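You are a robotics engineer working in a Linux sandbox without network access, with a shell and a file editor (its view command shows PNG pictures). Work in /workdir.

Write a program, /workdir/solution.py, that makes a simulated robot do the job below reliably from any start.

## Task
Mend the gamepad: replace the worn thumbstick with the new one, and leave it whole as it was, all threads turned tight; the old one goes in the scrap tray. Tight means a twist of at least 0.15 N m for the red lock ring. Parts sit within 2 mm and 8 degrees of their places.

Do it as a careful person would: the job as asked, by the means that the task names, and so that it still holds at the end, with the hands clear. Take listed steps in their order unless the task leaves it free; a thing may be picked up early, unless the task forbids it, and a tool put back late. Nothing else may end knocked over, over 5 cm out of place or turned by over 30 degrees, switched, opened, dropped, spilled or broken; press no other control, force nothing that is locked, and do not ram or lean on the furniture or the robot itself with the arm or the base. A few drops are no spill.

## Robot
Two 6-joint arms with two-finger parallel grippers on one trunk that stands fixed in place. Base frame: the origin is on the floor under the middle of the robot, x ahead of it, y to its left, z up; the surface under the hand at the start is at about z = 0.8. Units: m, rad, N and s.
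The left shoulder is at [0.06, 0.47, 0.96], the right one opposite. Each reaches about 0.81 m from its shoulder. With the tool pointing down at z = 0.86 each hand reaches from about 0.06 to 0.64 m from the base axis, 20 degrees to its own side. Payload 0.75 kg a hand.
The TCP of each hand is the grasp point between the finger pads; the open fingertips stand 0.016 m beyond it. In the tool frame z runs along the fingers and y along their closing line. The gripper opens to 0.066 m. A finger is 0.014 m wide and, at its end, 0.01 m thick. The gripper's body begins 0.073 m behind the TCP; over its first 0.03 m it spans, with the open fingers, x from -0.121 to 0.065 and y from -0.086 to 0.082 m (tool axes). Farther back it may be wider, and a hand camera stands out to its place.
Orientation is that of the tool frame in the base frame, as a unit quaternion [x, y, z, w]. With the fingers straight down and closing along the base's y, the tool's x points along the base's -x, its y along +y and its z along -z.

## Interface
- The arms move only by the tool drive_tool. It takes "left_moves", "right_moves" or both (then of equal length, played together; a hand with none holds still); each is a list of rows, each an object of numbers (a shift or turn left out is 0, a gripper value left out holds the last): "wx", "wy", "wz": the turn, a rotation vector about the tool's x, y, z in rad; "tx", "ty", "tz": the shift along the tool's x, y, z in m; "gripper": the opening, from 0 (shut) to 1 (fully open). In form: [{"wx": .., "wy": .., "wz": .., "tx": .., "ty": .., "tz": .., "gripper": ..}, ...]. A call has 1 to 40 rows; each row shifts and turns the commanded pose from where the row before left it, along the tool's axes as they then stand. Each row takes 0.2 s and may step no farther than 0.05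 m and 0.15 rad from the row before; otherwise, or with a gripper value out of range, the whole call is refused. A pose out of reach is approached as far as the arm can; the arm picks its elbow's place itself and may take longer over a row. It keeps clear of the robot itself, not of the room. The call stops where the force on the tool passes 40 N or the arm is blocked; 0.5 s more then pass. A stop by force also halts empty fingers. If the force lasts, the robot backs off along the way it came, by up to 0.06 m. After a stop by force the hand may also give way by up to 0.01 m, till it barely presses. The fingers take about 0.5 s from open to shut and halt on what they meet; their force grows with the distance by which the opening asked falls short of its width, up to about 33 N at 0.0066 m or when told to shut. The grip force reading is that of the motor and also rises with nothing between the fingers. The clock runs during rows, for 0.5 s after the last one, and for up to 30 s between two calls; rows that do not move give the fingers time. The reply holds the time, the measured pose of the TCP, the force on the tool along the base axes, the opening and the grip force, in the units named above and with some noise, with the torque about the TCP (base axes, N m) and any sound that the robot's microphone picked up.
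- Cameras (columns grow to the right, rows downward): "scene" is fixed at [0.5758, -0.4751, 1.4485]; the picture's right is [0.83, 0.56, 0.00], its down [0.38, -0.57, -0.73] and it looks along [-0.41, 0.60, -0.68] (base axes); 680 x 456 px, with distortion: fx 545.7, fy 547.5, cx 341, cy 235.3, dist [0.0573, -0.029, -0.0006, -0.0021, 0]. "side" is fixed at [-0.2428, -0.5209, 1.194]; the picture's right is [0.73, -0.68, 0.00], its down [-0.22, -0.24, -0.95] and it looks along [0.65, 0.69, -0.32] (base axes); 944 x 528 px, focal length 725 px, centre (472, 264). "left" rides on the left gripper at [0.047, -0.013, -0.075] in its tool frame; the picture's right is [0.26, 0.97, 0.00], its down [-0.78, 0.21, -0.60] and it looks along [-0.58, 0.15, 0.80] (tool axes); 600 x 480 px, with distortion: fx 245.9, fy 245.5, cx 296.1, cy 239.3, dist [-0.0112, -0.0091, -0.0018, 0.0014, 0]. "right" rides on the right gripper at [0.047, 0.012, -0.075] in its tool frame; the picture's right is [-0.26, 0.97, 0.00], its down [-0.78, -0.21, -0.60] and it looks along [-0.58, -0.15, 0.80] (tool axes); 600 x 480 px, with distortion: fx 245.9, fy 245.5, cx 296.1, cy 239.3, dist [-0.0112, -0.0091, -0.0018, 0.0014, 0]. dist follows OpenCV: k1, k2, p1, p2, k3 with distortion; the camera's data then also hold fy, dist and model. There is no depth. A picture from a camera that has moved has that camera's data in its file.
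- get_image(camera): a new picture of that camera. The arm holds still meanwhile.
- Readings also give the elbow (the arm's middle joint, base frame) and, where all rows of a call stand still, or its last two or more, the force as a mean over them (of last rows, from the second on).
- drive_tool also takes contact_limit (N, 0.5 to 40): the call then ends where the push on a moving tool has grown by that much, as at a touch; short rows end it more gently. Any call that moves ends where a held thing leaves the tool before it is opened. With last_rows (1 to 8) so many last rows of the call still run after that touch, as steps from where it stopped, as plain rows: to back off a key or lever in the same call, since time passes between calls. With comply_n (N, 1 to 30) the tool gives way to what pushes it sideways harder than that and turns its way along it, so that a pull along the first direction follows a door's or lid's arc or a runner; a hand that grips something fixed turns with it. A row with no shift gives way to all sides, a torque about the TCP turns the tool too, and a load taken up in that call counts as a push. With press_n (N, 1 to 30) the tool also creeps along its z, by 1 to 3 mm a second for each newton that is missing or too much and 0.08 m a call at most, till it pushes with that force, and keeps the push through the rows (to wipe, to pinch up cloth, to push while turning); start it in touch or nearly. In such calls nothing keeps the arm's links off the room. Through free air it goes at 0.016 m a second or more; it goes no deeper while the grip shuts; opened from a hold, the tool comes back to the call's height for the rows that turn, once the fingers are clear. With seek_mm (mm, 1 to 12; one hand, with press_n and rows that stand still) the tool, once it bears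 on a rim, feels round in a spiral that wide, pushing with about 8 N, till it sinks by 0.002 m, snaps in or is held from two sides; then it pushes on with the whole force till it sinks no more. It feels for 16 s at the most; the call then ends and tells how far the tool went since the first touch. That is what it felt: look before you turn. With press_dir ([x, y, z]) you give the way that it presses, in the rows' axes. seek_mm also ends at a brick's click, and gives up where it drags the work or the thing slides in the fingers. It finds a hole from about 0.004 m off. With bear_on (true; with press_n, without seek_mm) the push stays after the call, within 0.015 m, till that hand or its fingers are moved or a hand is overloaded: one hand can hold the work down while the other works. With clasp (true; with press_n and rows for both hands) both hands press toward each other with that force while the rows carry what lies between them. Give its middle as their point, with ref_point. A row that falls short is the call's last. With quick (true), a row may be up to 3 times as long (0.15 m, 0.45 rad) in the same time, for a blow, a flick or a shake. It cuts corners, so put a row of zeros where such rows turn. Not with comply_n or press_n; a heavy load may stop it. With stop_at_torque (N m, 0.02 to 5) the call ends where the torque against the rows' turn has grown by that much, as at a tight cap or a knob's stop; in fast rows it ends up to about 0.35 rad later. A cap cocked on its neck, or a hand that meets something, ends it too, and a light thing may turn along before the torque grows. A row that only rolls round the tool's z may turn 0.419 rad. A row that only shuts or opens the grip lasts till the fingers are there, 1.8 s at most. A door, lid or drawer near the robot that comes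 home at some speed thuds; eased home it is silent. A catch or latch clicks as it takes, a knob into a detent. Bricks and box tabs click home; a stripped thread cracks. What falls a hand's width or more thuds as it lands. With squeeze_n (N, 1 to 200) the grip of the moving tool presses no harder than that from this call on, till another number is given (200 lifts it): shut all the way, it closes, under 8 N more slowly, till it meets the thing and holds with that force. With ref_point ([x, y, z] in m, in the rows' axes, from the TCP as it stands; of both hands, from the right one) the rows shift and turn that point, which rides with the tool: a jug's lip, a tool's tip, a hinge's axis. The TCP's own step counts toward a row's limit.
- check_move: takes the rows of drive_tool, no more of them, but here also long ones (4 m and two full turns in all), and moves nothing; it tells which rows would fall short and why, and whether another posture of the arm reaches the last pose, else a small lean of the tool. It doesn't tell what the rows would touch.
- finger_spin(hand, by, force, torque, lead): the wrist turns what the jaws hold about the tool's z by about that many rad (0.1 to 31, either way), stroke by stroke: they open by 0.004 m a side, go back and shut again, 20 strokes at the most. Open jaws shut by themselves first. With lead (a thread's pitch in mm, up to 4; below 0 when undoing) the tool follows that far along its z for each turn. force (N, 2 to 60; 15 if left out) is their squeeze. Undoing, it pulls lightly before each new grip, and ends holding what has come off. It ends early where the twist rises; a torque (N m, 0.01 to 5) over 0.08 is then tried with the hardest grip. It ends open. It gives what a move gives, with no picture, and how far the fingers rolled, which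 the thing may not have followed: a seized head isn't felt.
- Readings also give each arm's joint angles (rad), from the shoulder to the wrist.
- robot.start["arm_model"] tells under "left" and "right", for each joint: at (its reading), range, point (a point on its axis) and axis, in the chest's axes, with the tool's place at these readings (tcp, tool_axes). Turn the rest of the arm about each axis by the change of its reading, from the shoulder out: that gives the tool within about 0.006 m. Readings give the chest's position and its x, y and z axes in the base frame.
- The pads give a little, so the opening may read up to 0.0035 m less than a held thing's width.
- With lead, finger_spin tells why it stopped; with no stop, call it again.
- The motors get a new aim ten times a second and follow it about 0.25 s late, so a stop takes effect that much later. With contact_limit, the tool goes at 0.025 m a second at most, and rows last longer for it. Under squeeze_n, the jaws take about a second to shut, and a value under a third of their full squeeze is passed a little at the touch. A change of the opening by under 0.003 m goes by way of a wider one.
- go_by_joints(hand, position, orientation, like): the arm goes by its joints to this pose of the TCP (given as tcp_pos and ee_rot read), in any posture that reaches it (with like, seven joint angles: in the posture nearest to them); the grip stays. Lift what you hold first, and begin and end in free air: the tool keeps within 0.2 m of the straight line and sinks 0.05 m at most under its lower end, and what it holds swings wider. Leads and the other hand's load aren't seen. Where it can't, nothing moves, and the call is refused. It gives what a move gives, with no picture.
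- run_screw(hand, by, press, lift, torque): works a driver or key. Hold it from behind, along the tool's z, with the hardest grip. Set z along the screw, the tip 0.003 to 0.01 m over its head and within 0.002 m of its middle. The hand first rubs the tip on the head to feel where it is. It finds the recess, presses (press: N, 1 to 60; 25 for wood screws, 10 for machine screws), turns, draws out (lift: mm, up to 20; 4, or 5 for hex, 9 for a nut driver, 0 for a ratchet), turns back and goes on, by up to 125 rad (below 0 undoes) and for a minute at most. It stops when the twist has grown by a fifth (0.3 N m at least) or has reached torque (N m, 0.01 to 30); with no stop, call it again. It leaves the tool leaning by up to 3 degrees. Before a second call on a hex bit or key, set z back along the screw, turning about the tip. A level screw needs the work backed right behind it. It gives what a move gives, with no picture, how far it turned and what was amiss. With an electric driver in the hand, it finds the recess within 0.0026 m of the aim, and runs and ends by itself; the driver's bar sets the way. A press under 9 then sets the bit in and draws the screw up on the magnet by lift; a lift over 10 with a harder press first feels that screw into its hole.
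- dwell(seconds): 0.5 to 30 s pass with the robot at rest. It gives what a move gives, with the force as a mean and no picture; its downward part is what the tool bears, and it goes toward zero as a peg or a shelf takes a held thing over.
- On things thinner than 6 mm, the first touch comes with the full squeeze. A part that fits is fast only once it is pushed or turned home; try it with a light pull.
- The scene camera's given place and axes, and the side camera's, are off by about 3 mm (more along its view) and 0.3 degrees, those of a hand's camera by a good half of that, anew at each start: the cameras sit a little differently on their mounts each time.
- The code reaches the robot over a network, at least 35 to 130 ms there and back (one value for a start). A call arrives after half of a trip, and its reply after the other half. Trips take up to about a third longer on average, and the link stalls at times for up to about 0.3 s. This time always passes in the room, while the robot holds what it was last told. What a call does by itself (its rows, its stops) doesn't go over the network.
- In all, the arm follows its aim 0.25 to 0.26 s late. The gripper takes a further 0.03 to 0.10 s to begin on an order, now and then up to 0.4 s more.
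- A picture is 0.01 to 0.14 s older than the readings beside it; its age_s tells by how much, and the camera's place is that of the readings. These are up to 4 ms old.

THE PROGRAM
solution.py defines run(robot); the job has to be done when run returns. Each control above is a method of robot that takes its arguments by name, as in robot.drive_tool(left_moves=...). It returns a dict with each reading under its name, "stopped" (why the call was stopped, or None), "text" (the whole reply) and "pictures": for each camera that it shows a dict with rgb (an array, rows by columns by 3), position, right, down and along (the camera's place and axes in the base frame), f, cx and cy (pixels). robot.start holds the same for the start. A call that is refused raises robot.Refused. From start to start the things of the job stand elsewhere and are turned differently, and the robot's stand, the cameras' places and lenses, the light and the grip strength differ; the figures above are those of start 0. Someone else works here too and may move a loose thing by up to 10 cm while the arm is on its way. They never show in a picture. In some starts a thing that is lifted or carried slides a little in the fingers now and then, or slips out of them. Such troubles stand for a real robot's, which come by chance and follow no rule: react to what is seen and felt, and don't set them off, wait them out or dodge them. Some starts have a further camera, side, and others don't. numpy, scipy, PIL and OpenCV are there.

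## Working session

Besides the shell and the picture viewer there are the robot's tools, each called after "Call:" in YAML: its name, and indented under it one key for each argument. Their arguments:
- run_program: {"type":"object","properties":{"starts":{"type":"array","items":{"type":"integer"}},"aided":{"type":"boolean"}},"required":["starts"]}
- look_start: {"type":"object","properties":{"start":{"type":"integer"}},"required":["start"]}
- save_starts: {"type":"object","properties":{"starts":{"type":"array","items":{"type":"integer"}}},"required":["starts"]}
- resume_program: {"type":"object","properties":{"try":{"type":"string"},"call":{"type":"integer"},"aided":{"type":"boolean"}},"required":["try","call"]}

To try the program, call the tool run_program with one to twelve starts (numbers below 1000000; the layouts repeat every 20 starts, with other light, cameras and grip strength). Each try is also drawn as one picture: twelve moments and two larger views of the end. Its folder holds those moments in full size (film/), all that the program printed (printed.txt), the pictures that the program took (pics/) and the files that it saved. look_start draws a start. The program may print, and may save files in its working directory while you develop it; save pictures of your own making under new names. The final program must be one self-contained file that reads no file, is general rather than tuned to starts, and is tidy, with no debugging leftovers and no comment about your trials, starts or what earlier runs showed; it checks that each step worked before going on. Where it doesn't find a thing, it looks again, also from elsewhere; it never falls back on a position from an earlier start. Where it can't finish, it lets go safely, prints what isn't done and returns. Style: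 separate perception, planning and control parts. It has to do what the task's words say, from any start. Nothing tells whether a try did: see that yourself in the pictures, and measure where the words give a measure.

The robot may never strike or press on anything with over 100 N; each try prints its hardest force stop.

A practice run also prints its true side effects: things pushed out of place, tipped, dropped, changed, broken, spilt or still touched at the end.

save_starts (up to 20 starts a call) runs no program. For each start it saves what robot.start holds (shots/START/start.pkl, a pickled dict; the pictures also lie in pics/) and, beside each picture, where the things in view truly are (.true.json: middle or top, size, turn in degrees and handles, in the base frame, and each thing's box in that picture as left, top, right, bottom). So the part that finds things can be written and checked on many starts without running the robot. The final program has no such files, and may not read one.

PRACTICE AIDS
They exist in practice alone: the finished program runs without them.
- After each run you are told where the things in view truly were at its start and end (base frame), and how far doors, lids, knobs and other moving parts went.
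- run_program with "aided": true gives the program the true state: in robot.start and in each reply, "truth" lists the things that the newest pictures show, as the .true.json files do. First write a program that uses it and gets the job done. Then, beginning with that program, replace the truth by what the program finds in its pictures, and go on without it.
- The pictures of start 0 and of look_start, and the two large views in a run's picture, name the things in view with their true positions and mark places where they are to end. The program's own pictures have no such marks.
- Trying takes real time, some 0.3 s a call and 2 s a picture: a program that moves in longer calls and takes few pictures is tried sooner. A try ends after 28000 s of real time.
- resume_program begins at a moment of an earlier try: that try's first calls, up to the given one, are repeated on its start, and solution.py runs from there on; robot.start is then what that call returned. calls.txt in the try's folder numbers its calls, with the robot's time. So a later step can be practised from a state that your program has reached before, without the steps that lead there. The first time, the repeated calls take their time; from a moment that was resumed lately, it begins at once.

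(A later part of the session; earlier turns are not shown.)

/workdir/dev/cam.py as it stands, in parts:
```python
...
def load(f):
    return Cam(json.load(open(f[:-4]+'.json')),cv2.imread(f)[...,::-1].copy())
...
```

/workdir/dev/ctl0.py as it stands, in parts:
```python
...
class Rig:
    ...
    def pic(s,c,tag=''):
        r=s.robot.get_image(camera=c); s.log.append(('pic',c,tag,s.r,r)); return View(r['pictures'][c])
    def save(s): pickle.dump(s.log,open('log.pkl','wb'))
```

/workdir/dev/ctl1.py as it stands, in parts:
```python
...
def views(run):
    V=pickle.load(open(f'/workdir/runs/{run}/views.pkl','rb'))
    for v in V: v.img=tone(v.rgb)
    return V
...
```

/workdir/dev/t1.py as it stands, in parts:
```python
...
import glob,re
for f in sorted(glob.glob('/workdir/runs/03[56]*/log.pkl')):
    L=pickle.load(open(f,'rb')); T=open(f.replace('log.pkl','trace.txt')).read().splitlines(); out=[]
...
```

```bash
cd /workdir && awk '$1>=176 && $1<=222' runs/037_start129/trace.txt | cut -c1-190; echo; awk '$1>=428 && $1<=460' runs/037_start129/trace.txt | cut -c1-190
```

```text
176    l [-0.8 25.9 69. ] h-41 l0 err [-0.2  0.4  0.1] push0 F [-0.5  1.1 -2. ] op43.4 
177  pic left
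177   fit lock ring 0.60 184 [-1.3 26.5 54.1] h-108.4 s1.1 [-0.3 -0.5  0.2  1.6 -1.1  1.8]
177   fit gamepad 0.91 333 [-0.1  0.8 -0.2] h1.0 s0.4 [ 0.2 -0.2  0.1  0.1  0.2  0. ]
177 drawn 22.80 pad lifted -0.02
178    l [-0.6 25.5 74.6] h-41 l0 err [ 0.2 -0.4 -0.4]  F [ 1.8 -1.5 -1.5] op43.4 
179  pic left
179   fit lock ring 0.62 180 [-1.4 26.2 60.4] h-106.4 s2.5 [-0.  -0.3  0.6 -1.3  0.5  2. ]
180    l [121.8 -16.3  64.3] h-70 l2 err [ 1.9 -0.8  0.1]  F [-0.8  2.  -0.9] op43.4 
181  pic left
181   fit lock ring 0.65 187 [122.7 -17.6  47. ] h-134.7 s5.8 [ 0.6  1.9 -3.   6.  -0.3  0.4]
182    l [121.6 -16.7  27. ] h-70 l3 err [ 1.  -1.2 -0.1]  F [ 9.2 -8.9  0.3] op43.4 
183  pic left
183   fit lock ring 0.65 182 [121.2 -16.2  10.8] h-133.3 s3.3 [-0.2 -0.4  1.1 -3.3 -0.2  1.7]
183 aside [-0.5  0.5  0. ] -3.76
183 TRUTH lock ring [122. -15.  16.] 211.00 3
184    l [121.2 -16.5  24.1] h-70 l4 err [ 0.1 -0.2 -0.4] push0 F [-12.6  11.1   0.7] op43.4 
185    l [121.3 -16.3  20.2] h-70 l4 err [ 0.5 -0.2 -1.4] push0 F [-12.   10.8   0.2] op43.4 
186    l [122.6 -17.9  25.7] h-70 l4 err [ 1.3 -1.6  5.5] push0 F [-12.8  10.7   1.1] op43.4 
187    l [120.5 -16.   21.7] h-70 l5 err [-0.2 -0.2 -1.5] push0 F [-12.2  11.2   0.2] op43.4 
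188    l [120.9 -16.4  18.7] h-70 l5 err [ 0.2 -0.6 -0.5] push0 F [-12.3  12.5   0.7] op43.4 
189    l [121.7 -17.   17.1] h-70 l6 err [ 0.9 -1.1  0.9] push0 F [-12.1  10.5   1.4] op43.4 
190    l [121.8 -17.2  17.1] h-70 l6 err [ 0.8 -1.2  2.5] push0 F [-11.5  10.    3.4] op43.4 
191    l [122.1 -17.3  17.2] h-70 l6 err [ 1.4 -1.6  4.2] push-1 F [-9.4  8.8  4.8] op43.4 
192    l [122.2 -17.4  17.2] h-70 l7 err [ 1.7 -1.8  5.7] push-2 F [-8.3  8.9  8.2] op43.4 
193    l [122.1 -17.6  17.3] h-70 l7 err [ 2.  -2.3  7.4] push-3 F [-5.7  5.   7.6] op43.4 
194    l [123.6 -19.3  22.2] h-70 l6 err [ 1.5 -1.6  4.8] push0 F [-4.2  3.1  2.1] op43.4 
195  pic left
195   fit lock ring 0.77 181 [122.6 -18.1   6.3] h-132.2 s7.2 [-0.  -0.1  0.2 -0.8  0.3  0.8]
195 put lock ring height 6.26 [-2.6  3.1 -6.3]
195 TRUTH lock ring [123. -17.  12.] 212.00 6
196    l [124.4 -20.2  25.3] h-70 l6 err [ 0.8 -0.9  3.1] push0 F [-2.3  2.6  0.2] op43.4 
197    l [124.2 -20.4  25.5] h-70 l6 err [0. 0. 0.] push0 F [-1.   1.1  0.9] op56.7 
198    l [124.2 -20.4  25.5] h-70 l6 err [  1.9  -1.8 -21.6]  F [-1.2  1.5  0.9] op56.7 
199  pic left
199   fit lock ring 0.88 195 [123.2 -19.6  -1.5] h-123.6 s2.7 [  0.6   1.4 -10.7   5.2  -2.9   8.3]
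199 TRUTH lock ring [123. -18.   4.] 212.00 0
200    l [119.4 -16.6  35.1] h-69 l7 err [ -0.7  -0.1 -31.3]  F [-0.8  3.1 -1.3] op56.7 
200 ===== scrap_worn_stick
200 plan worn thumbstick right 2.68 [-0.6 19.4 57.1] h91.1 s149.6 [ -29.6 -255.    44.9] h90.0 s150.0
200 hold left [-28.7  73.6  43.6] h-53.0 s140.0
201    l [120.5 -17.   40.3] h-69 l6 err [0. 0. 0.] push0 F [-5.4  5.6 -1. ] op66.0 
202    l [ 73.3 -26.   39.1] h-4 l26 err [0. 0. 0.] push0 F [-5.7  3.9 -3.8] op65.7 stopped in row 16 (left hand): the force on the tool passed its limit at 40 N (the readings are from after
202 TROUBLE stopped in row 16 (left hand): the force on the tool passed its limit at 40 N (the readings are from after the stop); the commanded pose is now the measured one
203    l [ 73.3 -25.9  39.5] h-4 l26 err [0.  0.1 0.3] push0 F [ 6.9 -5.5 -1.9] op65.7 
204    l [ 73.3 -26.   39.4] h-4 l26 err [-0.  -0.1 -0. ] push0 F [ 5.9 -4.7 -2.3] op65.7 
205    l [ 72.1 -26.2  74.8] h-4 l26 err [-1.1 -0.2 -0.6]  F [ 5.9 -4.1 -1.1] op66.1 
206    r [-125.7 -492.3  250. ] h-0 l1 err [-1.7 -0.1  0.5] push0 F [4.  1.5 3.3] op0.2 
207    r [-127.5 -492.5  250.2] h-0 l2 err [-1.8 -0.2  0.2] push0 F [3.6 1.7 2.8] op0.2 
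208    r [-127.7 -492.7  250.4] h0 l2 err [0. 0. 0.] push0 F [3.5 2.2 2.4] op7.9 
209    r [-129.1 -492.8  250.5] h-0 l3 err [-1.4 -0.1  0.1]  F [3.7 2.5 3.3] op7.9 
209 plan worn thumbstick right 2.69 [-0.6 19.4 57.1] h91.1 s149.6 [ -29.6 -255.    44.9] h90.0 s150.0
209 hold left [-28.7  73.6  43.6] h-53.0 s140.0
210    l [-31.4  74.5  78.2] h127 l40 err [-1.1  0.9  4.5]  F [-0.8  0.  -0.4] op66.1 
211  pic left
211   fit gamepad 0.83 518 [-0.5  1.9 -0.5] h0.8 s0.1 [-0.5  1.1 -0.3 -0.4  0.3 -0.2]
212    l [-31.2  74.2  78.6] h127 l40 err [0. 0. 0.] push0 F [0.8 0.1 0.3] op0.0 
213    l [-30.6  75.9  52.2] h128 l40 err [-0.3  0.8  4. ]  F [-1.8  0.5 -0.5] op0.0 
214    l [-29.8  76.2  51.3] h128 l40 err [0.6 1.1 3.1]  F [ 1.6 -0.2 -0.4] op0.0 
215    l [-29.6  76.2  50.4] h128 l39 err [0.9 1.2 2.1]  F [ 2.2 -1.  -2. ] op0.0 
216    l [-29.8  76.3  49.9] h128 l39 err [0.7 1.3 1.6]  F [-1.5  0.1 -2.8] op0.0 
217    l [-30.3  76.1  49.4] h127 l39 err [0.2 1.2 1.1]  F [ 1.9 -0.9 -2.2] op0.0 
218    l [-30.7  74.9  49.2] h127 l39 err [-0.5  0.2 -0.2]  F [ 3.  -2.2 -5. ] op0.0 
219    l [-30.2  74.6  48.8] h127 l39 err [ 0.4 -0.2  2. ] push0 F [-1.2  3.6  3.1] op0.0 
220    l [-30.2  74.6  48.7] h127 l39 err [ 0.9 -1.1  3.6] push-1 F [-0.8  1.5  7. ] op0.0 
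221    l [-30.3  74.6  48.4] h126 l39 err [ 1.3 -2.   4.8] push-2 F [-1.6 -0.1  8.8] op0.0 
222    l [-30.4  74.6  48.4] h125 l38 err [ 1.8 -2.8  6.3] push-3 F [-3.   1.  11.8] op0.0 

428    l [-0.9 22.7 91.8] h-89 l0 err [-0.1  0.1 -0.1]  F [ 3.4 -2.4 -0.1] op65.7 
428 ===== screw_ring_tight
428 plan lock ring left 1.28 [124.  -19.3  17.5] h-153.7 s177.3 [-1.9 27.5 51.3] h-119.4 s179.7
429    l [124.  -20.1  64. ] h26 l3 err [-0.1 -0.7 -0.5]  F [-7.4  7.3 -1.7] op65.7 
430  pic left
430   fit lock ring 0.05 142 [127.   -8.7  -1.1] h-126.4 s7.4 [-11.2  -2.9   0.7  -4.   -2.5  -2.9]
430 TROUBLE the lock ring is not seen where it was
431    l [125.  -21.   67.4] h26 l3 err [ 1.1 -0.9  3.5] push0 F [-11.2   8.9  -1.1] op65.7 
432    l [126.5 -22.4  71.7] h26 l3 err [ 1.5 -1.4  4.3] push0 F [-2.3  2.   0.8] op65.7 
433    l [127.9 -23.5  76.2] h26 l3 err [ 1.5 -1.1  4.5]  F [-11.4  10.8  -1.2] op65.7 
434    r [-127.3 -494.2  258.3] h-0 l4 err [-0.4 -0.3  1.5] push0 F [3.6 0.7 2.3] op65.8 
435    r [-127.8 -494.7  259.6] h-0 l5 err [-0.5 -0.5  1.3] push0 F [2.3 1.3 2.4] op65.8 
436    r [-128.3 -495.1  261.4] h-0 l6 err [-0.6 -0.4  1.8]  F [3.1 1.2 3.4] op65.8 
437    l [109.1   5.  132.6] h-120 l12 err [ 0.5 -0.6 -4.3]  F [ 6.5 -4.5 -0.4] op65.7 
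438  pic left
439    l [ 96.9  -5.2 135.5] h0 l12 err [-1.  -0.2 -1.5]  F [-4.2  4.5 -2.7] op65.7 
440  pic left
441    l [ 94.1 -20.  138.2] h90 l12 err [ 0.  -0.4  1.3]  F [-6.   6.8 -2.2] op65.7 
442  pic left
442 find lock ring 0.75 0.68 [103.3 -30.3  -1.6] h-96.6 s5.9
443    l [ 94.3 -19.9 140.1] h90 l12 err [0.2 0.2 1.9]  F [-6.1  8.3 -2.4] op65.7 
444    r [-129.3 -495.6  262.2] h-1 l6 err [-0.4 -0.2  1.7]  F [3.5 1.  3.1] op65.8 
444 TROUBLE no hand can take the lock ring to its place
445    l [ 94.  -20.2 140.8] h90 l12 err [-0.3 -0.3  0.6] push0 F [-6.4  7.2 -3.5] op65.7 
446    l [ 94.  -20.2 140.9] h90 l12 err [-0.   0.   0.1] push0 F [-5.5  6.6 -1.9] op65.7 
447    l [ 94.1 -20.3 141. ] h90 l12 err [ 0.1 -0.1  0.1]  F [-3.4  3.8 -2.1] op65.7 
448    r [-130.2 -496.3  263.3] h-1 l7 err [-0.5 -0.6  1.5] push0 F [4.  1.6 2.7] op65.8 
449    r [-131.1 -497.2  264.4] h-1 l8 err [-0.9 -0.8  1.1] push0 F [1.8 1.  1.1] op65.8 
450    r [-131.8 -497.8  266. ] h-1 l9 err [-0.7 -0.6  1.5]  F [2.8 1.2 3.1] op65.8 
451    l [ 94.3 -20.2 141.5] h90 l12 err [0.1 0.3 0.2]  F [-5.3  5.5 -1.7] op65.7 
452    r [-133.2 -499.   267.8] h-1 l9 err [-1.2 -1.   1.5]  F [3.3 2.4 3.8] op65.8 
452 TROUBLE no hand can take the lock ring to its place
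453    l [ 94.5 -20.4 142. ] h90 l12 err [ 0.1 -0.2  0.3] push0 F [ 1.1 -1.3  0.3] op65.7 
454    l [ 94.1 -20.2 142.8] h90 l12 err [-0.4  0.2  0.8] push0 F [-5.8  7.3 -3. ] op65.7 
455    l [ 94.1 -20.1 143. ] h90 l12 err [-0.   0.1  0.2]  F [-4.7  4.6 -2.9] op65.7 
456    r [-135.1 -500.3  269.1] h-1 l10 err [-1.2 -1.1  1.8] push0 F [3.4 0.4 3.2] op65.8 
457    r [-136.4 -501.3  271. ] h-1 l11 err [-1.3 -1.1  1.9] push0 F [ 2.9 -0.3  4.3] op65.8 
458    r [-137.1 -502.6  272.4] h-1 l12 err [-0.7 -1.3  1.4]  F [2.4 0.3 1.2] op65.8 
459    l [ 94.2 -20.3 143.5] h90 l12 err [ 0.1 -0.1  0.3]  F [-2.7  3.3 -1.5] op65.7 
460    r [-138.2 -503.6  274.3] h-2 l13 err [-1.  -0.9  2.1]  F [3.3 0.9 1.6] op65.8 
460 TROUBLE no hand can take the lock ring to its place
```

```bash
cd /workdir && cat > dev/pics.py <<'EOF'
import cv2,numpy as np,glob,sys,pickle
# pics.py run out call1 call2 ... : tiles the pictures of these calls (or the next one taken)
run,out,*ns=sys.argv[1:]
log=pickle.load(open(glob.glob(f'/workdir/runs/{run}')[0]+'/log.pkl','rb'))
def get(n):
    n=int(n)
    while log[n][0]!='get_image': n+=1
    p=list(log[n][2]['pictures'].values())[0]
    return cv2.putText((255*(cv2.resize(cv2.imdecode(p['rgb'],1)[...,::-1],(600,480))/255.)**0.75).astype(np.uint8).copy(),str(n),(5,25),0,0.9,(0,0,255),2)
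ims=[get(n) for n in ns]
c=2 if len(ims) in(2,4) else min(3,len(ims))
while len(ims)%c: ims.append(ims[0]*0)
cv2.imwrite(f'/workdir/pics/{out}.png',np.vstack([np.hstack(ims[i:i+c]) for i in range(0,len(ims),c)]))
EOF
cat dev/dv.py; python - <<'EOF'
import pickle,numpy as np
log=pickle.load(open('/workdir/runs/037_start129/log.pkl','rb'))
last={}
for n,(nm,kw,r) in enumerate(log):
    for t in r.get('truth') or []:
        c=np.array(t['centre'])*1e3-[363,95,800]
        if t['name'] in('red lock ring','new thumbstick','black oval cover') and (t['name'] not in last or abs(last[t['name']]-c).max()>6): print(n,nm,t['name'],c.round()); last[t['name']]=c
EOF
```

```text
import sys,pickle,glob,json,time
sys.path.insert(0,'/workdir/dev')
import prog
from prog import *
from vis import tile,save,truth
np.set_printoptions(precision=2, suppress=True, linewidth=190)
def start(i): return pickle.load(open(f'/workdir/shots/{i}/start.pkl','rb'))
def campose(p): return from_axes(p['position'],[p['right'],p['down'],p['along']])
def draw(view,solids,pose,others=(),sc=3,pad=20,gamma=.7):
    E=outline(view,solids,pose,others)
    if len(E.points)<3: return view.rgb
    t,q=match(view,E,2); good=(norm(t-E.pixels,axis=1)<1)&(q>.5)
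    lo=np.maximum(E.pixels.min(0).astype(int)-pad,0); hi=E.pixels.max(0).astype(int)+pad
    im=view.rgb[lo[1]:hi[1],lo[0]:hi[0]]; im=(255*(im/255.)**gamma).astype(np.uint8); im=cv2.resize(im,None,fx=sc,fy=sc,interpolation=cv2.INTER_CUBIC)
    for u,g in zip(E.pixels,good): cv2.circle(im,tuple(((u-lo+.5)*sc*8-4).astype(int)),8,(0,255,0) if g else (255,0,0),-1,cv2.LINE_AA,3)
    return im
def replay(run,upto=10**9,stop=None,hook=None,quiet=True,src=None):
    """re-runs the current source on a logged try; returns its globals"""
    import build,io,contextlib
    g={'__name__':'sol'}
    code=(src or build.source())+'\n\n'+open('/workdir/dev/hooks.py').read().replace('#OPTIONS',f'REPLAY={run!r}; UPTO={upto}; OFFLINE=True; STOP={stop!r}')
    exec(compile(code,'sol','exec'),g); g['_HOOK']=hook
    buf=io.StringIO()
    with contextlib.redirect_stdout(buf if quiet else sys.stdout): g['run'](None)
    g['out']=buf.getvalue(); return g
0 start new thumbstick [ 21. 128.  20.]
0 start red lock ring [ 0. 26. 35.]
0 start black oval cover [ 0.  0. 37.]Traceback (most recent call last):
  File "<stdin>", line 6, in <module>
KeyError: 'centre'
```

```bash
cd /workdir && python - <<'EOF'
import pickle,numpy as np
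np.set_printoptions(precision=3,suppress=True,linewidth=200)
log=pickle.load(open('/workdir/runs/037_start129/log.pkl','rb'))
print(log[0][2]['arm_model']['left']['range'])
for n in range(178,206):
    nm,kw,r=log[n]
    if 'left_joint angles' in r: print(n,np.array(r['left_joint angles']),np.array(r['left_tcp_pos']),len(kw.get('left_moves',[])), [l for l in r['text'].split('\n') if 'short' in l or 'reach' in l])
print(log[198][2]['text'][:1500])
last={}
for n,(nm,kw,r) in enumerate(log):
    for t in r.get('truth') or []:
        if 'centre' not in t: continue
        c=np.array(t['centre'])*1e3-[363,95,800]
        if t['name'] in('red lock ring','new thumbstick','black oval cover') and (t['name'] not in last or abs(last[t['name']]-c).max()>6): print(n,nm,t['name'],c.round()); last[t['name']]=c
EOF
```

```text
[[-3.05433, 3.05433], [-1.81514, 1.22173], [0.0, 0.0], [0.03491, 3.10669], [-3.05433, 3.05433], [-1.8326, 2.19911], [-3.05433, 3.05433]]
178 [ 0.86   0.469  0.     1.539 -0.01   1.121  0.091] [0.363 0.12  0.874] 3 []
180 [ 0.742  0.888  0.     0.812  0.002  1.388 -0.532] [0.486 0.079 0.864] 10 []
182 [ 0.745  1.049  0.     0.628 -0.009  1.511 -0.531] [0.486 0.079 0.827] 9 []
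184 [ 0.745  1.056  0.     0.625 -0.009  1.513 -0.531] [0.486 0.079 0.824] 1 []
185 [ 0.745  1.077  0.     0.593 -0.009  1.534 -0.531] [0.486 0.079 0.82 ] 1 []
186 [ 0.745  1.08   0.     0.569 -0.007  1.55  -0.532] [0.487 0.077 0.826] 1 []
187 [ 0.745  1.094  0.     0.555 -0.007  1.569 -0.532] [0.485 0.079 0.822] 1 []
188 [ 0.745  1.108  0.     0.539 -0.007  1.574 -0.532] [0.486 0.079 0.819] 1 []
189 [ 0.745  1.133  0.     0.494 -0.007  1.6   -0.532] [0.487 0.078 0.817] 1 []
190 [ 0.745  1.152  0.     0.459 -0.007  1.625 -0.531] [0.487 0.078 0.817] 1 []
191 [ 0.745  1.178  0.     0.405 -0.007  1.66  -0.529] [0.487 0.078 0.817] 1 []
192 [ 0.745  1.189  0.     0.384 -0.007  1.674 -0.529] [0.487 0.078 0.817] 1 []
193 [ 0.745  1.213  0.     0.335 -0.009  1.703 -0.525] [0.487 0.077 0.817] 1 []
194 [ 0.745  1.244  0.     0.257 -0.007  1.742 -0.525] [0.489 0.076 0.822] 1 []
196 [ 0.745  1.246  0.     0.241 -0.007  1.749 -0.525] [0.489 0.075 0.825] 1 []
197 [ 0.745  1.246  0.     0.241 -0.005  1.749 -0.525] [0.489 0.075 0.825] 2 []
198 [ 0.745  1.246  0.     0.241 -0.005  1.749 -0.525] [0.489 0.075 0.825] 6 ['left hand out of reach, approached as far as the arm can: row 1 (row 1: joint 2 at its end (1 is at the shoulder); short by 0.004 m and 0.0 rad)']
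200 [ 0.747  1.164  0.     0.375 -0.005  1.712 -0.518] [0.484 0.079 0.835] 6 []
201 [ 0.747  1.155  0.     0.372 -0.007  1.712 -0.518] [0.485 0.078 0.84 ] 2 []
202 [0.658 0.764 0.    1.21  0.496 1.127 0.37 ] [0.437 0.07  0.838] 38 []
203 [0.658 0.764 0.    1.206 0.492 1.131 0.37 ] [0.437 0.07  0.839] 1 []
204 [0.658 0.764 0.    1.208 0.492 1.129 0.37 ] [0.437 0.07  0.839] 1 []
205 [0.66  0.717 0.    1.169 0.478 1.21  0.414] [0.436 0.07  0.874] 6 []
t: 297.4
left_tcp_pos: [0.4893, 0.0747, 0.8254]
left_ee_rot: [0.592, 0.805, 0.008, -0.046]
left_ft_force: [-1.2, 1.5, 0.9]
left_torque: [0.07, 0.01, 0.02]
left_opening: 0.0567
left_finger_force: 0.0
left_joint angles: [0.745, 1.246, 0.0, 0.241, -0.005, 1.749, -0.525]
left_elbow: [0.2831, 0.2624, 0.9981]
left hand out of reach, approached as far as the arm can: row 1 (row 1: joint 2 at its end (1 is at the shoulder); short by 0.004 m and 0.0 rad)
right_tcp_pos: [0.2347, -0.3908, 1.0581]
right_ee_rot: [-0.009, 0.998, 0.059, 0.013]
right_ft_force: [-0.4, 0.1, -0.1]
right_torque: [0.03, 0.01, 0.02]
right_opening: 0.0002
right_finger_force: 24.9
right_joint angles: [0.318, -0.604, 0.0, 2.122, 0.105, 1.56, 0.302]
right_elbow: [-0.0546, -0.5099, 1.2413]
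left joints allow a turn about the tool's z of: [2.443, -3.491]
chest position: [0.0, -0.0001, 0.96]
chest axes: [[1.0, 0.0, 0.0], [0.0, 1.0, 0.0], [0.0, 0.0, 1.0]]
0 start new thumbstick [ 21. 128.  20.]
0 start red lock ring [ 0. 26. 35.]
0 start black oval cover [ 0.  0. 37.]
50 drive_tool black oval cover [ 0. -1. 45.]
59 drive_tool black oval cover [ 1. -2. 53.]
68 drive_tool black oval cover [ 1. -3. 61.]
70 drive_tool black oval cover [120.  90.  55.]
72 drive_tool black oval cover [121.  90.  14.]
76 drive_tool black oval cover [120.  90.   6.]
167 drive_tool red lock ring [ 1. 26. 45.]
173 drive_tool red lock ring [ 0. 26. 54.]
178 drive_tool red lock ring [ 0. 25. 64.]
180 drive_tool red lock ring [123. -16.  54.]
182 drive_tool red lock ring [122. -15.  16.]
188 drive_tool red lock ring [121. -15.   8.]
196 drive_tool red lock ring [124. -18.  15.]
197 drive_tool red lock ring [123. -18.   4.]
202 drive_tool red lock ring [104. -29.   4.]
303 drive_tool new thumbstick [ 67. 201.  20.]
336 drive_tool new thumbstick [ 69. 200.  40.]
337 drive_tool new thumbstick [ 70. 199.  69.]
339 drive_tool new thumbstick [ 1. 28. 76.]
341 drive_tool new thumbstick [-1. 26. 53.]
349 drive_tool new thumbstick [-1. 26. 46.]
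423 drive_tool new thumbstick [-1. 27. 39.]
```

```bash
cd /workdir && grep -nE 'TROUBLE|TRUTH|plan|find|put |=====' runs/037_start130/trace.txt | cut -d: -f2- | cut -c1-150 | awk '!/lock ring \[ *-?[01]\. +2[567]\./' | head -70
```

```text
0 ===== look_round
18 find repair card 0.59 0.66 [  92.3 -207.2    0.2] h-1.6 s0.1
18 find scrap tray 0.68 0.60 [ -31.5 -248.2   -0.6] h0.2 s0.0
18 find scrap tray 0.63 0.54 [ -35.  -248.8   -0.8] h90.1 s0.0
18 find scrap tray 0.68 0.61 [ -31.5 -248.2   -0.6] h-179.8 s0.0
18 find scrap tray 0.55 0.60 [ -31.5 -248.2   -0.6] h0.2 s0.0
18 find block 0.61 0.73 [ -37.7 -151.9   -0.1] h-0.0 s0.0
18 find new thumbstick 0.66 0.80 [ -65.8 -113.2   -1.8] h33.0 s0.7
18 ===== remove_cover
18 plan cover left 2.53 [ 0.   0.  51.6] h-90.0 s180.0 [  0.  150.   20.5] h180.0 s180.0
53 TRUTH cover [ 0. -1. 37.] 0.00 0
79 TRUTH cover [  2. 147.  16.] -90.00 1
87 TROUBLE stopped in row 1 (left hand): the held thing left the tool; the commanded pose is now the measured one
102 find cover 0.68 0.69 [ -0.2 145.8   0. ] h-89.7 s0.3
102 ===== remove_ring
205 TRUTH lock ring [120. -18.  15.] -81.00 2
217 put lock ring height 0.14 [-0.9  1.1 -0.1]
217 TRUTH lock ring [121. -18.   4.] -80.00 1
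221 TRUTH lock ring [121. -18.   4.] -80.00 0
222 ===== scrap_worn_stick
222 plan worn thumbstick right 2.25 [ 1.  25.1 60.9] h-89.8 s149.8 [ -31.  -249.    48.1] h-59.8 s150.0
256 TRUTH worn thumbstick [ 0. 27. 36.] 0.00 3
281 TRUTH worn thumbstick [ -28. -248.   41.] 31.00 2
300 put worn thumbstick height -0.19 [-2.3 -0.2  0.2]
300 TRUTH worn thumbstick [ -29. -248.   24.] 33.00 3
306 ===== plug_in_new_stick
306 plan new thumbstick left 0.10 [ -63.9 -115.7   31.2] h123.0 s179.3 [ 2.2 27.  49. ] h-179.9 s179.5
329 TRUTH new thumbstick [ -66. -113.   21.] 217.00 2
338 TRUTH new thumbstick [ 0. 27. 52.] 270.00 2
353 put new thumbstick height 6.24 [ 0.   0.4 -6.2]
353 TRUTH new thumbstick [ 0. 26. 43.] -90.00 2
357 TRUTH new thumbstick [ 0. 26. 43.] -90.00 2
361 TRUTH new thumbstick [ 0. 26. 43.] -90.00 2
378 TRUTH new thumbstick [ 1. 28. 43.] -90.00 4
395 TRUTH new thumbstick [ 1. 27. 43.] -89.00 1
400 TRUTH new thumbstick [ 0. 25. 44.] 184.00 3
404 TRUTH new thumbstick [ 0. 25. 44.] 184.00 3
417 TRUTH new thumbstick [-1. 26. 36.] 183.00 0
418 ===== screw_ring_tight
418 plan lock ring left 0.09 [121.5 -16.3  18.5] h115.7 s179.0 [ 0.1 26.1 51.5] h120.2 s180.0
420 TROUBLE the lock ring is not seen where it was
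432 find lock ring 0.79 0.77 [215.2 -40.7  -1.3] h2.1 s1.7
434 TROUBLE no hand can take the lock ring to its place
442 TROUBLE no hand can take the lock ring to its place
450 TROUBLE no hand can take the lock ring to its place
458 TROUBLE no hand can take the lock ring to its place
466 TROUBLE no hand can take the lock ring to its place
474 TROUBLE no hand can take the lock ring to its place
480 ===== end
```

```bash
cd /workdir && cat dev/t_sync.py | head -60; grep -E 'TROUBLE|TRUTH|plan|find|put |=====|offset|HEARD' runs/037_start142/trace.txt | awk '/plug_in_new/{f=1} f' | cut -c1-170
```

```text
import sys; sys.path.insert(0,'/workdir/dev')
from dv import *
from scipy.spatial.transform import Rotation
# bookkeeping of the commanded pose straight from the logged rows
for s in (0,3,17,14):
    L=pickle.load(open(f'/workdir/runs/035_start{s}/log.pkl','rb')); st=L[0][2]
    side='left'; lk=Linkage(st,side)
    def rd(r,q0=None):
        pose=frame(1e3*np.array(r[side+'_tcp_pos']),Rotation.from_quat(r[side+'_ee_rot']).as_matrix())
        return lk.read_joints(pose,np.array(r[side+'_joint angles'])[JOINTS])
    q=rd(st); C=lk.read_pose(q); rows=[]; nstop=0
    for n,(nm,kw,r) in enumerate(L):
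        if nm!='drive_tool' or side+'_moves' not in kw: continue
        for w in kw[side+'_moves']: C=C@twist(np.array([w.get(k,0) for k in ('tx','ty','tz','wx','wy','wz')])*np.repeat([1e3,1],3))
        q=rd(r)
        if r['stopped']: C=lk.read_pose(q); nstop+=1
        c=lk.solve(C); d=wrapped(c-q)
        tau=-lk.jacobian(q).T@np.r_[r[side+'_ft_force'],1e3*np.array(r[side+'_torque'])]
        rows.append(np.r_[n,nstop,d*1e3,tau/JOINT_STIFFNESS*1e3])
    R=np.array(rows); print('start',s)
    for ph in (0,1):
        A=R[(R[:,1]>0)==ph]
        print(' after stop' if ph else ' before    ','mean',(A[:,2:8]-A[:,8:]).mean(0),'sd',(A[:,2:8]-A[:,8:]).std(0),'sd d',A[:,2:8].std(0))
    A=R[R[:,1]==0]; print(' slope',np.array([np.polyfit(A[:,2+j],A[:,8+j],1)[0] for j in range(6)]))
294 ===== plug_in_new_stick
296 plan new thumbstick left 4.72 [   7.5 -163.3   27. ] h34.7 s177.2 [ 68.5 135.   26.4] h-0.0 s180.0
323 TRUTH new thumbstick [  13. -159.   11.] 214.00 90
333 TRUTH new thumbstick [ 78. 133.  23.] 180.00 92
352 put new thumbstick height 0.02 [-1.5  2.4 -0. ]
352 TRUTH new thumbstick [ 78. 133.  11.] 182.00 92
356 TRUTH new thumbstick [ 78. 133.  10.] 182.00 90
357 TROUBLE no hand can take the new thumbstick to its place
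364 plan new thumbstick left 1.26 [ 85.2 133.9  24.1] h1.9 s137.6 [-13.2  25.3  48.6] h0.3 s134.7
381 TRUTH new thumbstick [ 78. 133.  11.] 182.00 90
393 TRUTH new thumbstick [-1. 26. 51.] 179.00 1
400 put new thumbstick height 15.99 [ -2.1   2.4 -16. ]
400 TRUTH new thumbstick [ 1. 23. 53.] 177.00 2
440 TRUTH new thumbstick [ 1. 22. 54.] 178.00 1
453 put new thumbstick height 25.60 [-10.8  12.6 -25.6]
453 TRUTH new thumbstick [10. 12. 62.] 173.00 5
493 TRUTH new thumbstick [ 5. 21. 59.] 177.00 2
509 put new thumbstick height 35.23 [-19.9  13.5 -35.2]
509 TRUTH new thumbstick [18. 10. 72.] 167.00 9
549 TRUTH new thumbstick [ 3. 21. 60.] 178.00 1
565 put new thumbstick height 33.34 [-23.6  11.3 -33.3]
565 TRUTH new thumbstick [21. 14. 70.] 169.00 5
605 TRUTH new thumbstick [ 5. 19. 61.] 177.00 2
615 put new thumbstick height 40.84 [-17.4  17.1 -40.8]
615 TRUTH new thumbstick [15.  7. 78.] 172.00 8
655 TRUTH new thumbstick [ 11. -48. 103.] 157.00 10
676 TROUBLE the gamepad is not seen where it was
687 find gamepad 0.69 0.84 [ 0.6 -0.5 -0.4] h-0.6 s0.4
733 TRUTH new thumbstick [ 44. 121.  22.] 178.00 92
756 put new thumbstick height 13.16 [-15.7  50.3 -13.2]
756 TRUTH new thumbstick [60. 78. 21.] 162.00 97
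796 TRUTH new thumbstick [ 45. 118.  27.] 180.00 91
806 TROUBLE stopped in row 1 (left hand): the held thing left the tool; the commanded pose is now the measured one
807 TROUBLE stopped in row 1 (left hand): the held thing left the tool; the commanded pose is now the measured one
821 find new thumbstick 0.69 0.70 [30.7 91.4 15.8] h-108.9 s90.0
823 TROUBLE no hand can take the new thumbstick to its place
831 TROUBLE no hand can take the new thumbstick to its place
839 TROUBLE no hand can take the new thumbstick to its place
845 ===== end
```

```bash
cd /workdir && grep -E 'TROUBLE|TRUTH|plan|find|put |=====|offset|HEARD' runs/037_start139/trace.txt | awk '/look_round/{f=1} /remove_ring/{f=0} /plug_in_new/{f=1} f' | cut -c1-170;  grep -E 'TROUBLE|TRUTH|plan|find|put |=====|offset|HEARD' runs/037_start122/trace.txt | awk '/screw_ring/{f=0} /plug_in_new/{f=1} f' | cut -c1-170
```

```text
0 ===== look_round
18 find repair card 0.60 0.64 [  88.8 -222.    -0.2] h-2.7 s0.1
18 find scrap tray 0.65 0.67 [ -29.9 -246.2   -0.6] h-0.0 s0.0
18 find block 0.53 0.77 [ -51.9 -142.6   -0. ] h84.8 s0.0
18 find new thumbstick 0.57 0.31 [-34.7 -54.2  19.7] h-88.5 s82.3
18 find new thumbstick 0.78 0.42 [-32.5 -69.5  -1.7] h-127.0 s38.5
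18 find new thumbstick 0.75 0.79 [ -38.3 -116.     3.2] h105.1 s52.4
18 ===== remove_cover
18 plan cover left 3.02 [ 0.   0.  51.6] h-90.0 s180.0 [  0.  150.   20.5] h180.0 s180.0
49 TRUTH cover [ 0.  0. 37.] 0.00 0
50 HEARD pop
94 TROUBLE stopped in row 8 (left hand): the held thing left the tool; the commanded pose is now the measured one
109 find cover 0.40 0.09 [ 6.2 37.5 67.8] h-28.7 s8.5
109 find cover 0.45 0.13 [22.1 39.9 29.5] h139.7 s7.6
109 find cover 0.44 0.21 [-122.3   18.1   30.4] h-5.6 s8.6
109 find cover 0.45 0.21 [-121.2   19.5   30.7] h172.3 s11.8
109 find cover 0.43 0.17 [ 2.9 -4.5 39.3] h-11.9 s18.7
109 find cover 0.45 0.14 [  6.1 -11.4  35.1] h178.6 s8.5
109 find cover 0.41 0.12 [  5.7 -10.6  34.2] h84.0 s6.3
109 find cover 0.58 0.07 [-39.1 -37.7   0.8] h3.3 s13.7
109 find cover 0.58 0.08 [-44.2 -37.   -0.3] h174.0 s10.0
109 find cover 0.56 0.07 [-45.5 -56.9  -3.4] h101.8 s11.2
109 find cover 0.53 0.07 [-46.2 -57.7  -3.2] h73.6 s15.5
109 find cover 0.49 0.21 [189.9 195.2  30.7] h98.5 s10.2
109 find cover 0.45 0.29 [197.4 188.6  30.4] h78.2 s10.5
109 find cover 0.47 0.30 [171.1 213.2  32.3] h-8.1 s6.4
109 find cover 0.47 0.37 [169.9 210.8  33.7] h172.0 s6.7
127 find cover 0.47 0.73 [13.  28.6 44.2] h160.5 s21.7
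127 find cover 0.47 0.34 [14.5 31.4 42.4] h-21.4 s21.7
127 find cover 0.67 0.09 [ 46.3 -82.    6.5] h39.9 s15.5
127 find cover 0.65 0.20 [ 41.5 -80.2  -0.8] h3.1 s12.8
127 find cover 0.64 0.23 [ 42.3 -80.5  -1.9] h-179.6 s7.6
127 find cover 0.61 0.08 [ 52.  -78.2  11.5] h87.7 s17.5
127 find cover 0.44 0.23 [223.3 235.8  -1. ] h70.0 s1.0
127 find cover 0.42 0.25 [221.9 243.7  -0.1] h89.6 s17.3
127 find cover 0.48 0.21 [ 248.8 -192.8   36.6] h86.0 s10.2
127 find cover 0.44 0.20 [ 275.  -213.7   27.5] h13.3 s12.7
127 find cover 0.45 0.22 [ 250.1 -193.6   36.7] h85.7 s11.7
127 find cover 0.43 0.20 [ 275.7 -214.5   27.2] h-167.6 s12.7
127 plan cover left 1.05 [20.6 27.8 63.2] h-107.7 s158.3 [  0.  150.   20.5] h180.0 s180.0
147 TRUTH cover [15. 28. 50.] -18.00 22
154 TRUTH cover [  1. 149.  15.] -90.00 1
168 put cover height 1.02 [-0.3  0.4 -1. ]
168 TRUTH cover [  1. 149.   6.] -89.00 0
172 TRUTH cover [  1. 149.   6.] -89.00 0
378 ===== plug_in_new_stick
378 plan new thumbstick right 2.04 [-43.3 -94.7  31.3] h-75.8 s172.6 [-0.3 19.9 62. ] h-89.5 s134.6
407 TROUBLE something is in the way of the fingers at the new thumbstick
415 plan new thumbstick left 1.65 [ -42.1 -103.3   35.9] h106.2 s178.8 [-15.3  28.8  54.2] h-0.7 s124.3
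435 TROUBLE something is in the way of the fingers at the new thumbstick
443 plan new thumbstick left 2.06 [ -42.2 -100.8   32.6] h104.6 s168.9 [-14.   28.8  57. ] h-0.6 s134.3
463 TROUBLE something is in the way of the fingers at the new thumbstick
471 plan new thumbstick left 2.05 [ -42.3 -100.6   32.6] h104.6 s168.5 [-14.   28.8  57. ] h-0.6 s134.3
490 TROUBLE something is in the way of the fingers at the new thumbstick
498 plan new thumbstick left 2.02 [ -41.7 -103.5   32.4] h104.9 s178.1 [-15.3  28.8  54.2] h-0.7 s124.3
517 TROUBLE something is in the way of the fingers at the new thumbstick
525 plan new thumbstick left 2.06 [ -42.5 -100.8   32.5] h104.7 s169.0 [-14.   28.8  57. ] h-0.6 s134.3
545 TROUBLE something is in the way of the fingers at the new thumbstick
552 plan new thumbstick left 2.05 [ -42.4 -100.8   32.5] h104.7 s168.3 [-14.   28.8  57. ] h-0.6 s134.3
570 TROUBLE something is in the way of the fingers at the new thumbstick
577 ===== end
297 ===== plug_in_new_stick
299 plan new thumbstick left 3.98 [   7.4 -163.    25.8] h34.7 s175.6 [ 68.5 135.   26.4] h-0.0 s180.0
325 TRUTH new thumbstick [  15. -163.   11.] 215.00 90
370 TRUTH new thumbstick [ 51. 133.  17.] 179.00 92
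378 put new thumbstick height -0.81 [-11.4   9.4   0.8]
378 TRUTH new thumbstick [ 59. 127.  11.] 180.00 90
382 TRUTH new thumbstick [ 64. 123.  10.] 180.00 90
383 TROUBLE no hand can take the new thumbstick to its place
390 plan new thumbstick left 1.28 [ 69.6 123.   24.2] h-1.1 s137.8 [-13.4  26.1  47.7] h0.7 s135.2
419 TRUTH new thumbstick [ 64. 123.  10.] 180.00 90
440 TRUTH new thumbstick [ 1. 26. 44.] 180.00 2
447 put new thumbstick height 7.69 [-0.2  0.9 -7.7]
447 TRUTH new thumbstick [ 1. 24. 44.] 180.00 2
451 offset 2.85 10.89 0.06
451 TRUTH new thumbstick [ 0. 28. 43.] 182.00 10
452 TROUBLE the new thumbstick did not stay on its seat
459 plan new thumbstick left 0.07 [-1.2 24.8 59.6] h99.5 s176.8 [-1.1 21.2 54.5] h89.5 s179.9
485 TRUTH new thumbstick [ 1. 26. 43.] 180.00 6
526 TRUTH new thumbstick [ 1. 24. 52.] 181.00 2
533 put new thumbstick height 15.04 [ -2.2   4.3 -15. ]
533 TRUTH new thumbstick [ 2. 20. 51.] 181.00 1
555 TRUTH new thumbstick [ 1. 24. 53.] 181.00 1
562 put new thumbstick height 13.42 [ -1.    1.7 -13.4]
562 TRUTH new thumbstick [ 1. 23. 50.] 181.00 1
579 TRUTH new thumbstick [ 2. 24. 52.] 181.00 2
586 put new thumbstick height 14.09 [ -1.1   1.3 -14.1]
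586 TRUTH new thumbstick [ 3. 23. 50.] 181.00 2
591 TRUTH new thumbstick [ 0. 25. 51.] 180.00 1
597 put new thumbstick height 5.02 [-0.2  0.4 -5. ]
597 TRUTH new thumbstick [ 1. 24. 40.] 180.00 2
601 offset 0.81 3.52 0.01
601 TRUTH new thumbstick [ 1. 24. 40.] 180.00 1
605 offset 0.72 4.17 0.01
605 TRUTH new thumbstick [ 1. 24. 40.] 180.00 1
614 HEARD snap
617 offset 0.31 1.16 0.03
617 TRUTH new thumbstick [ 1. 25. 36.] 181.00 0
```

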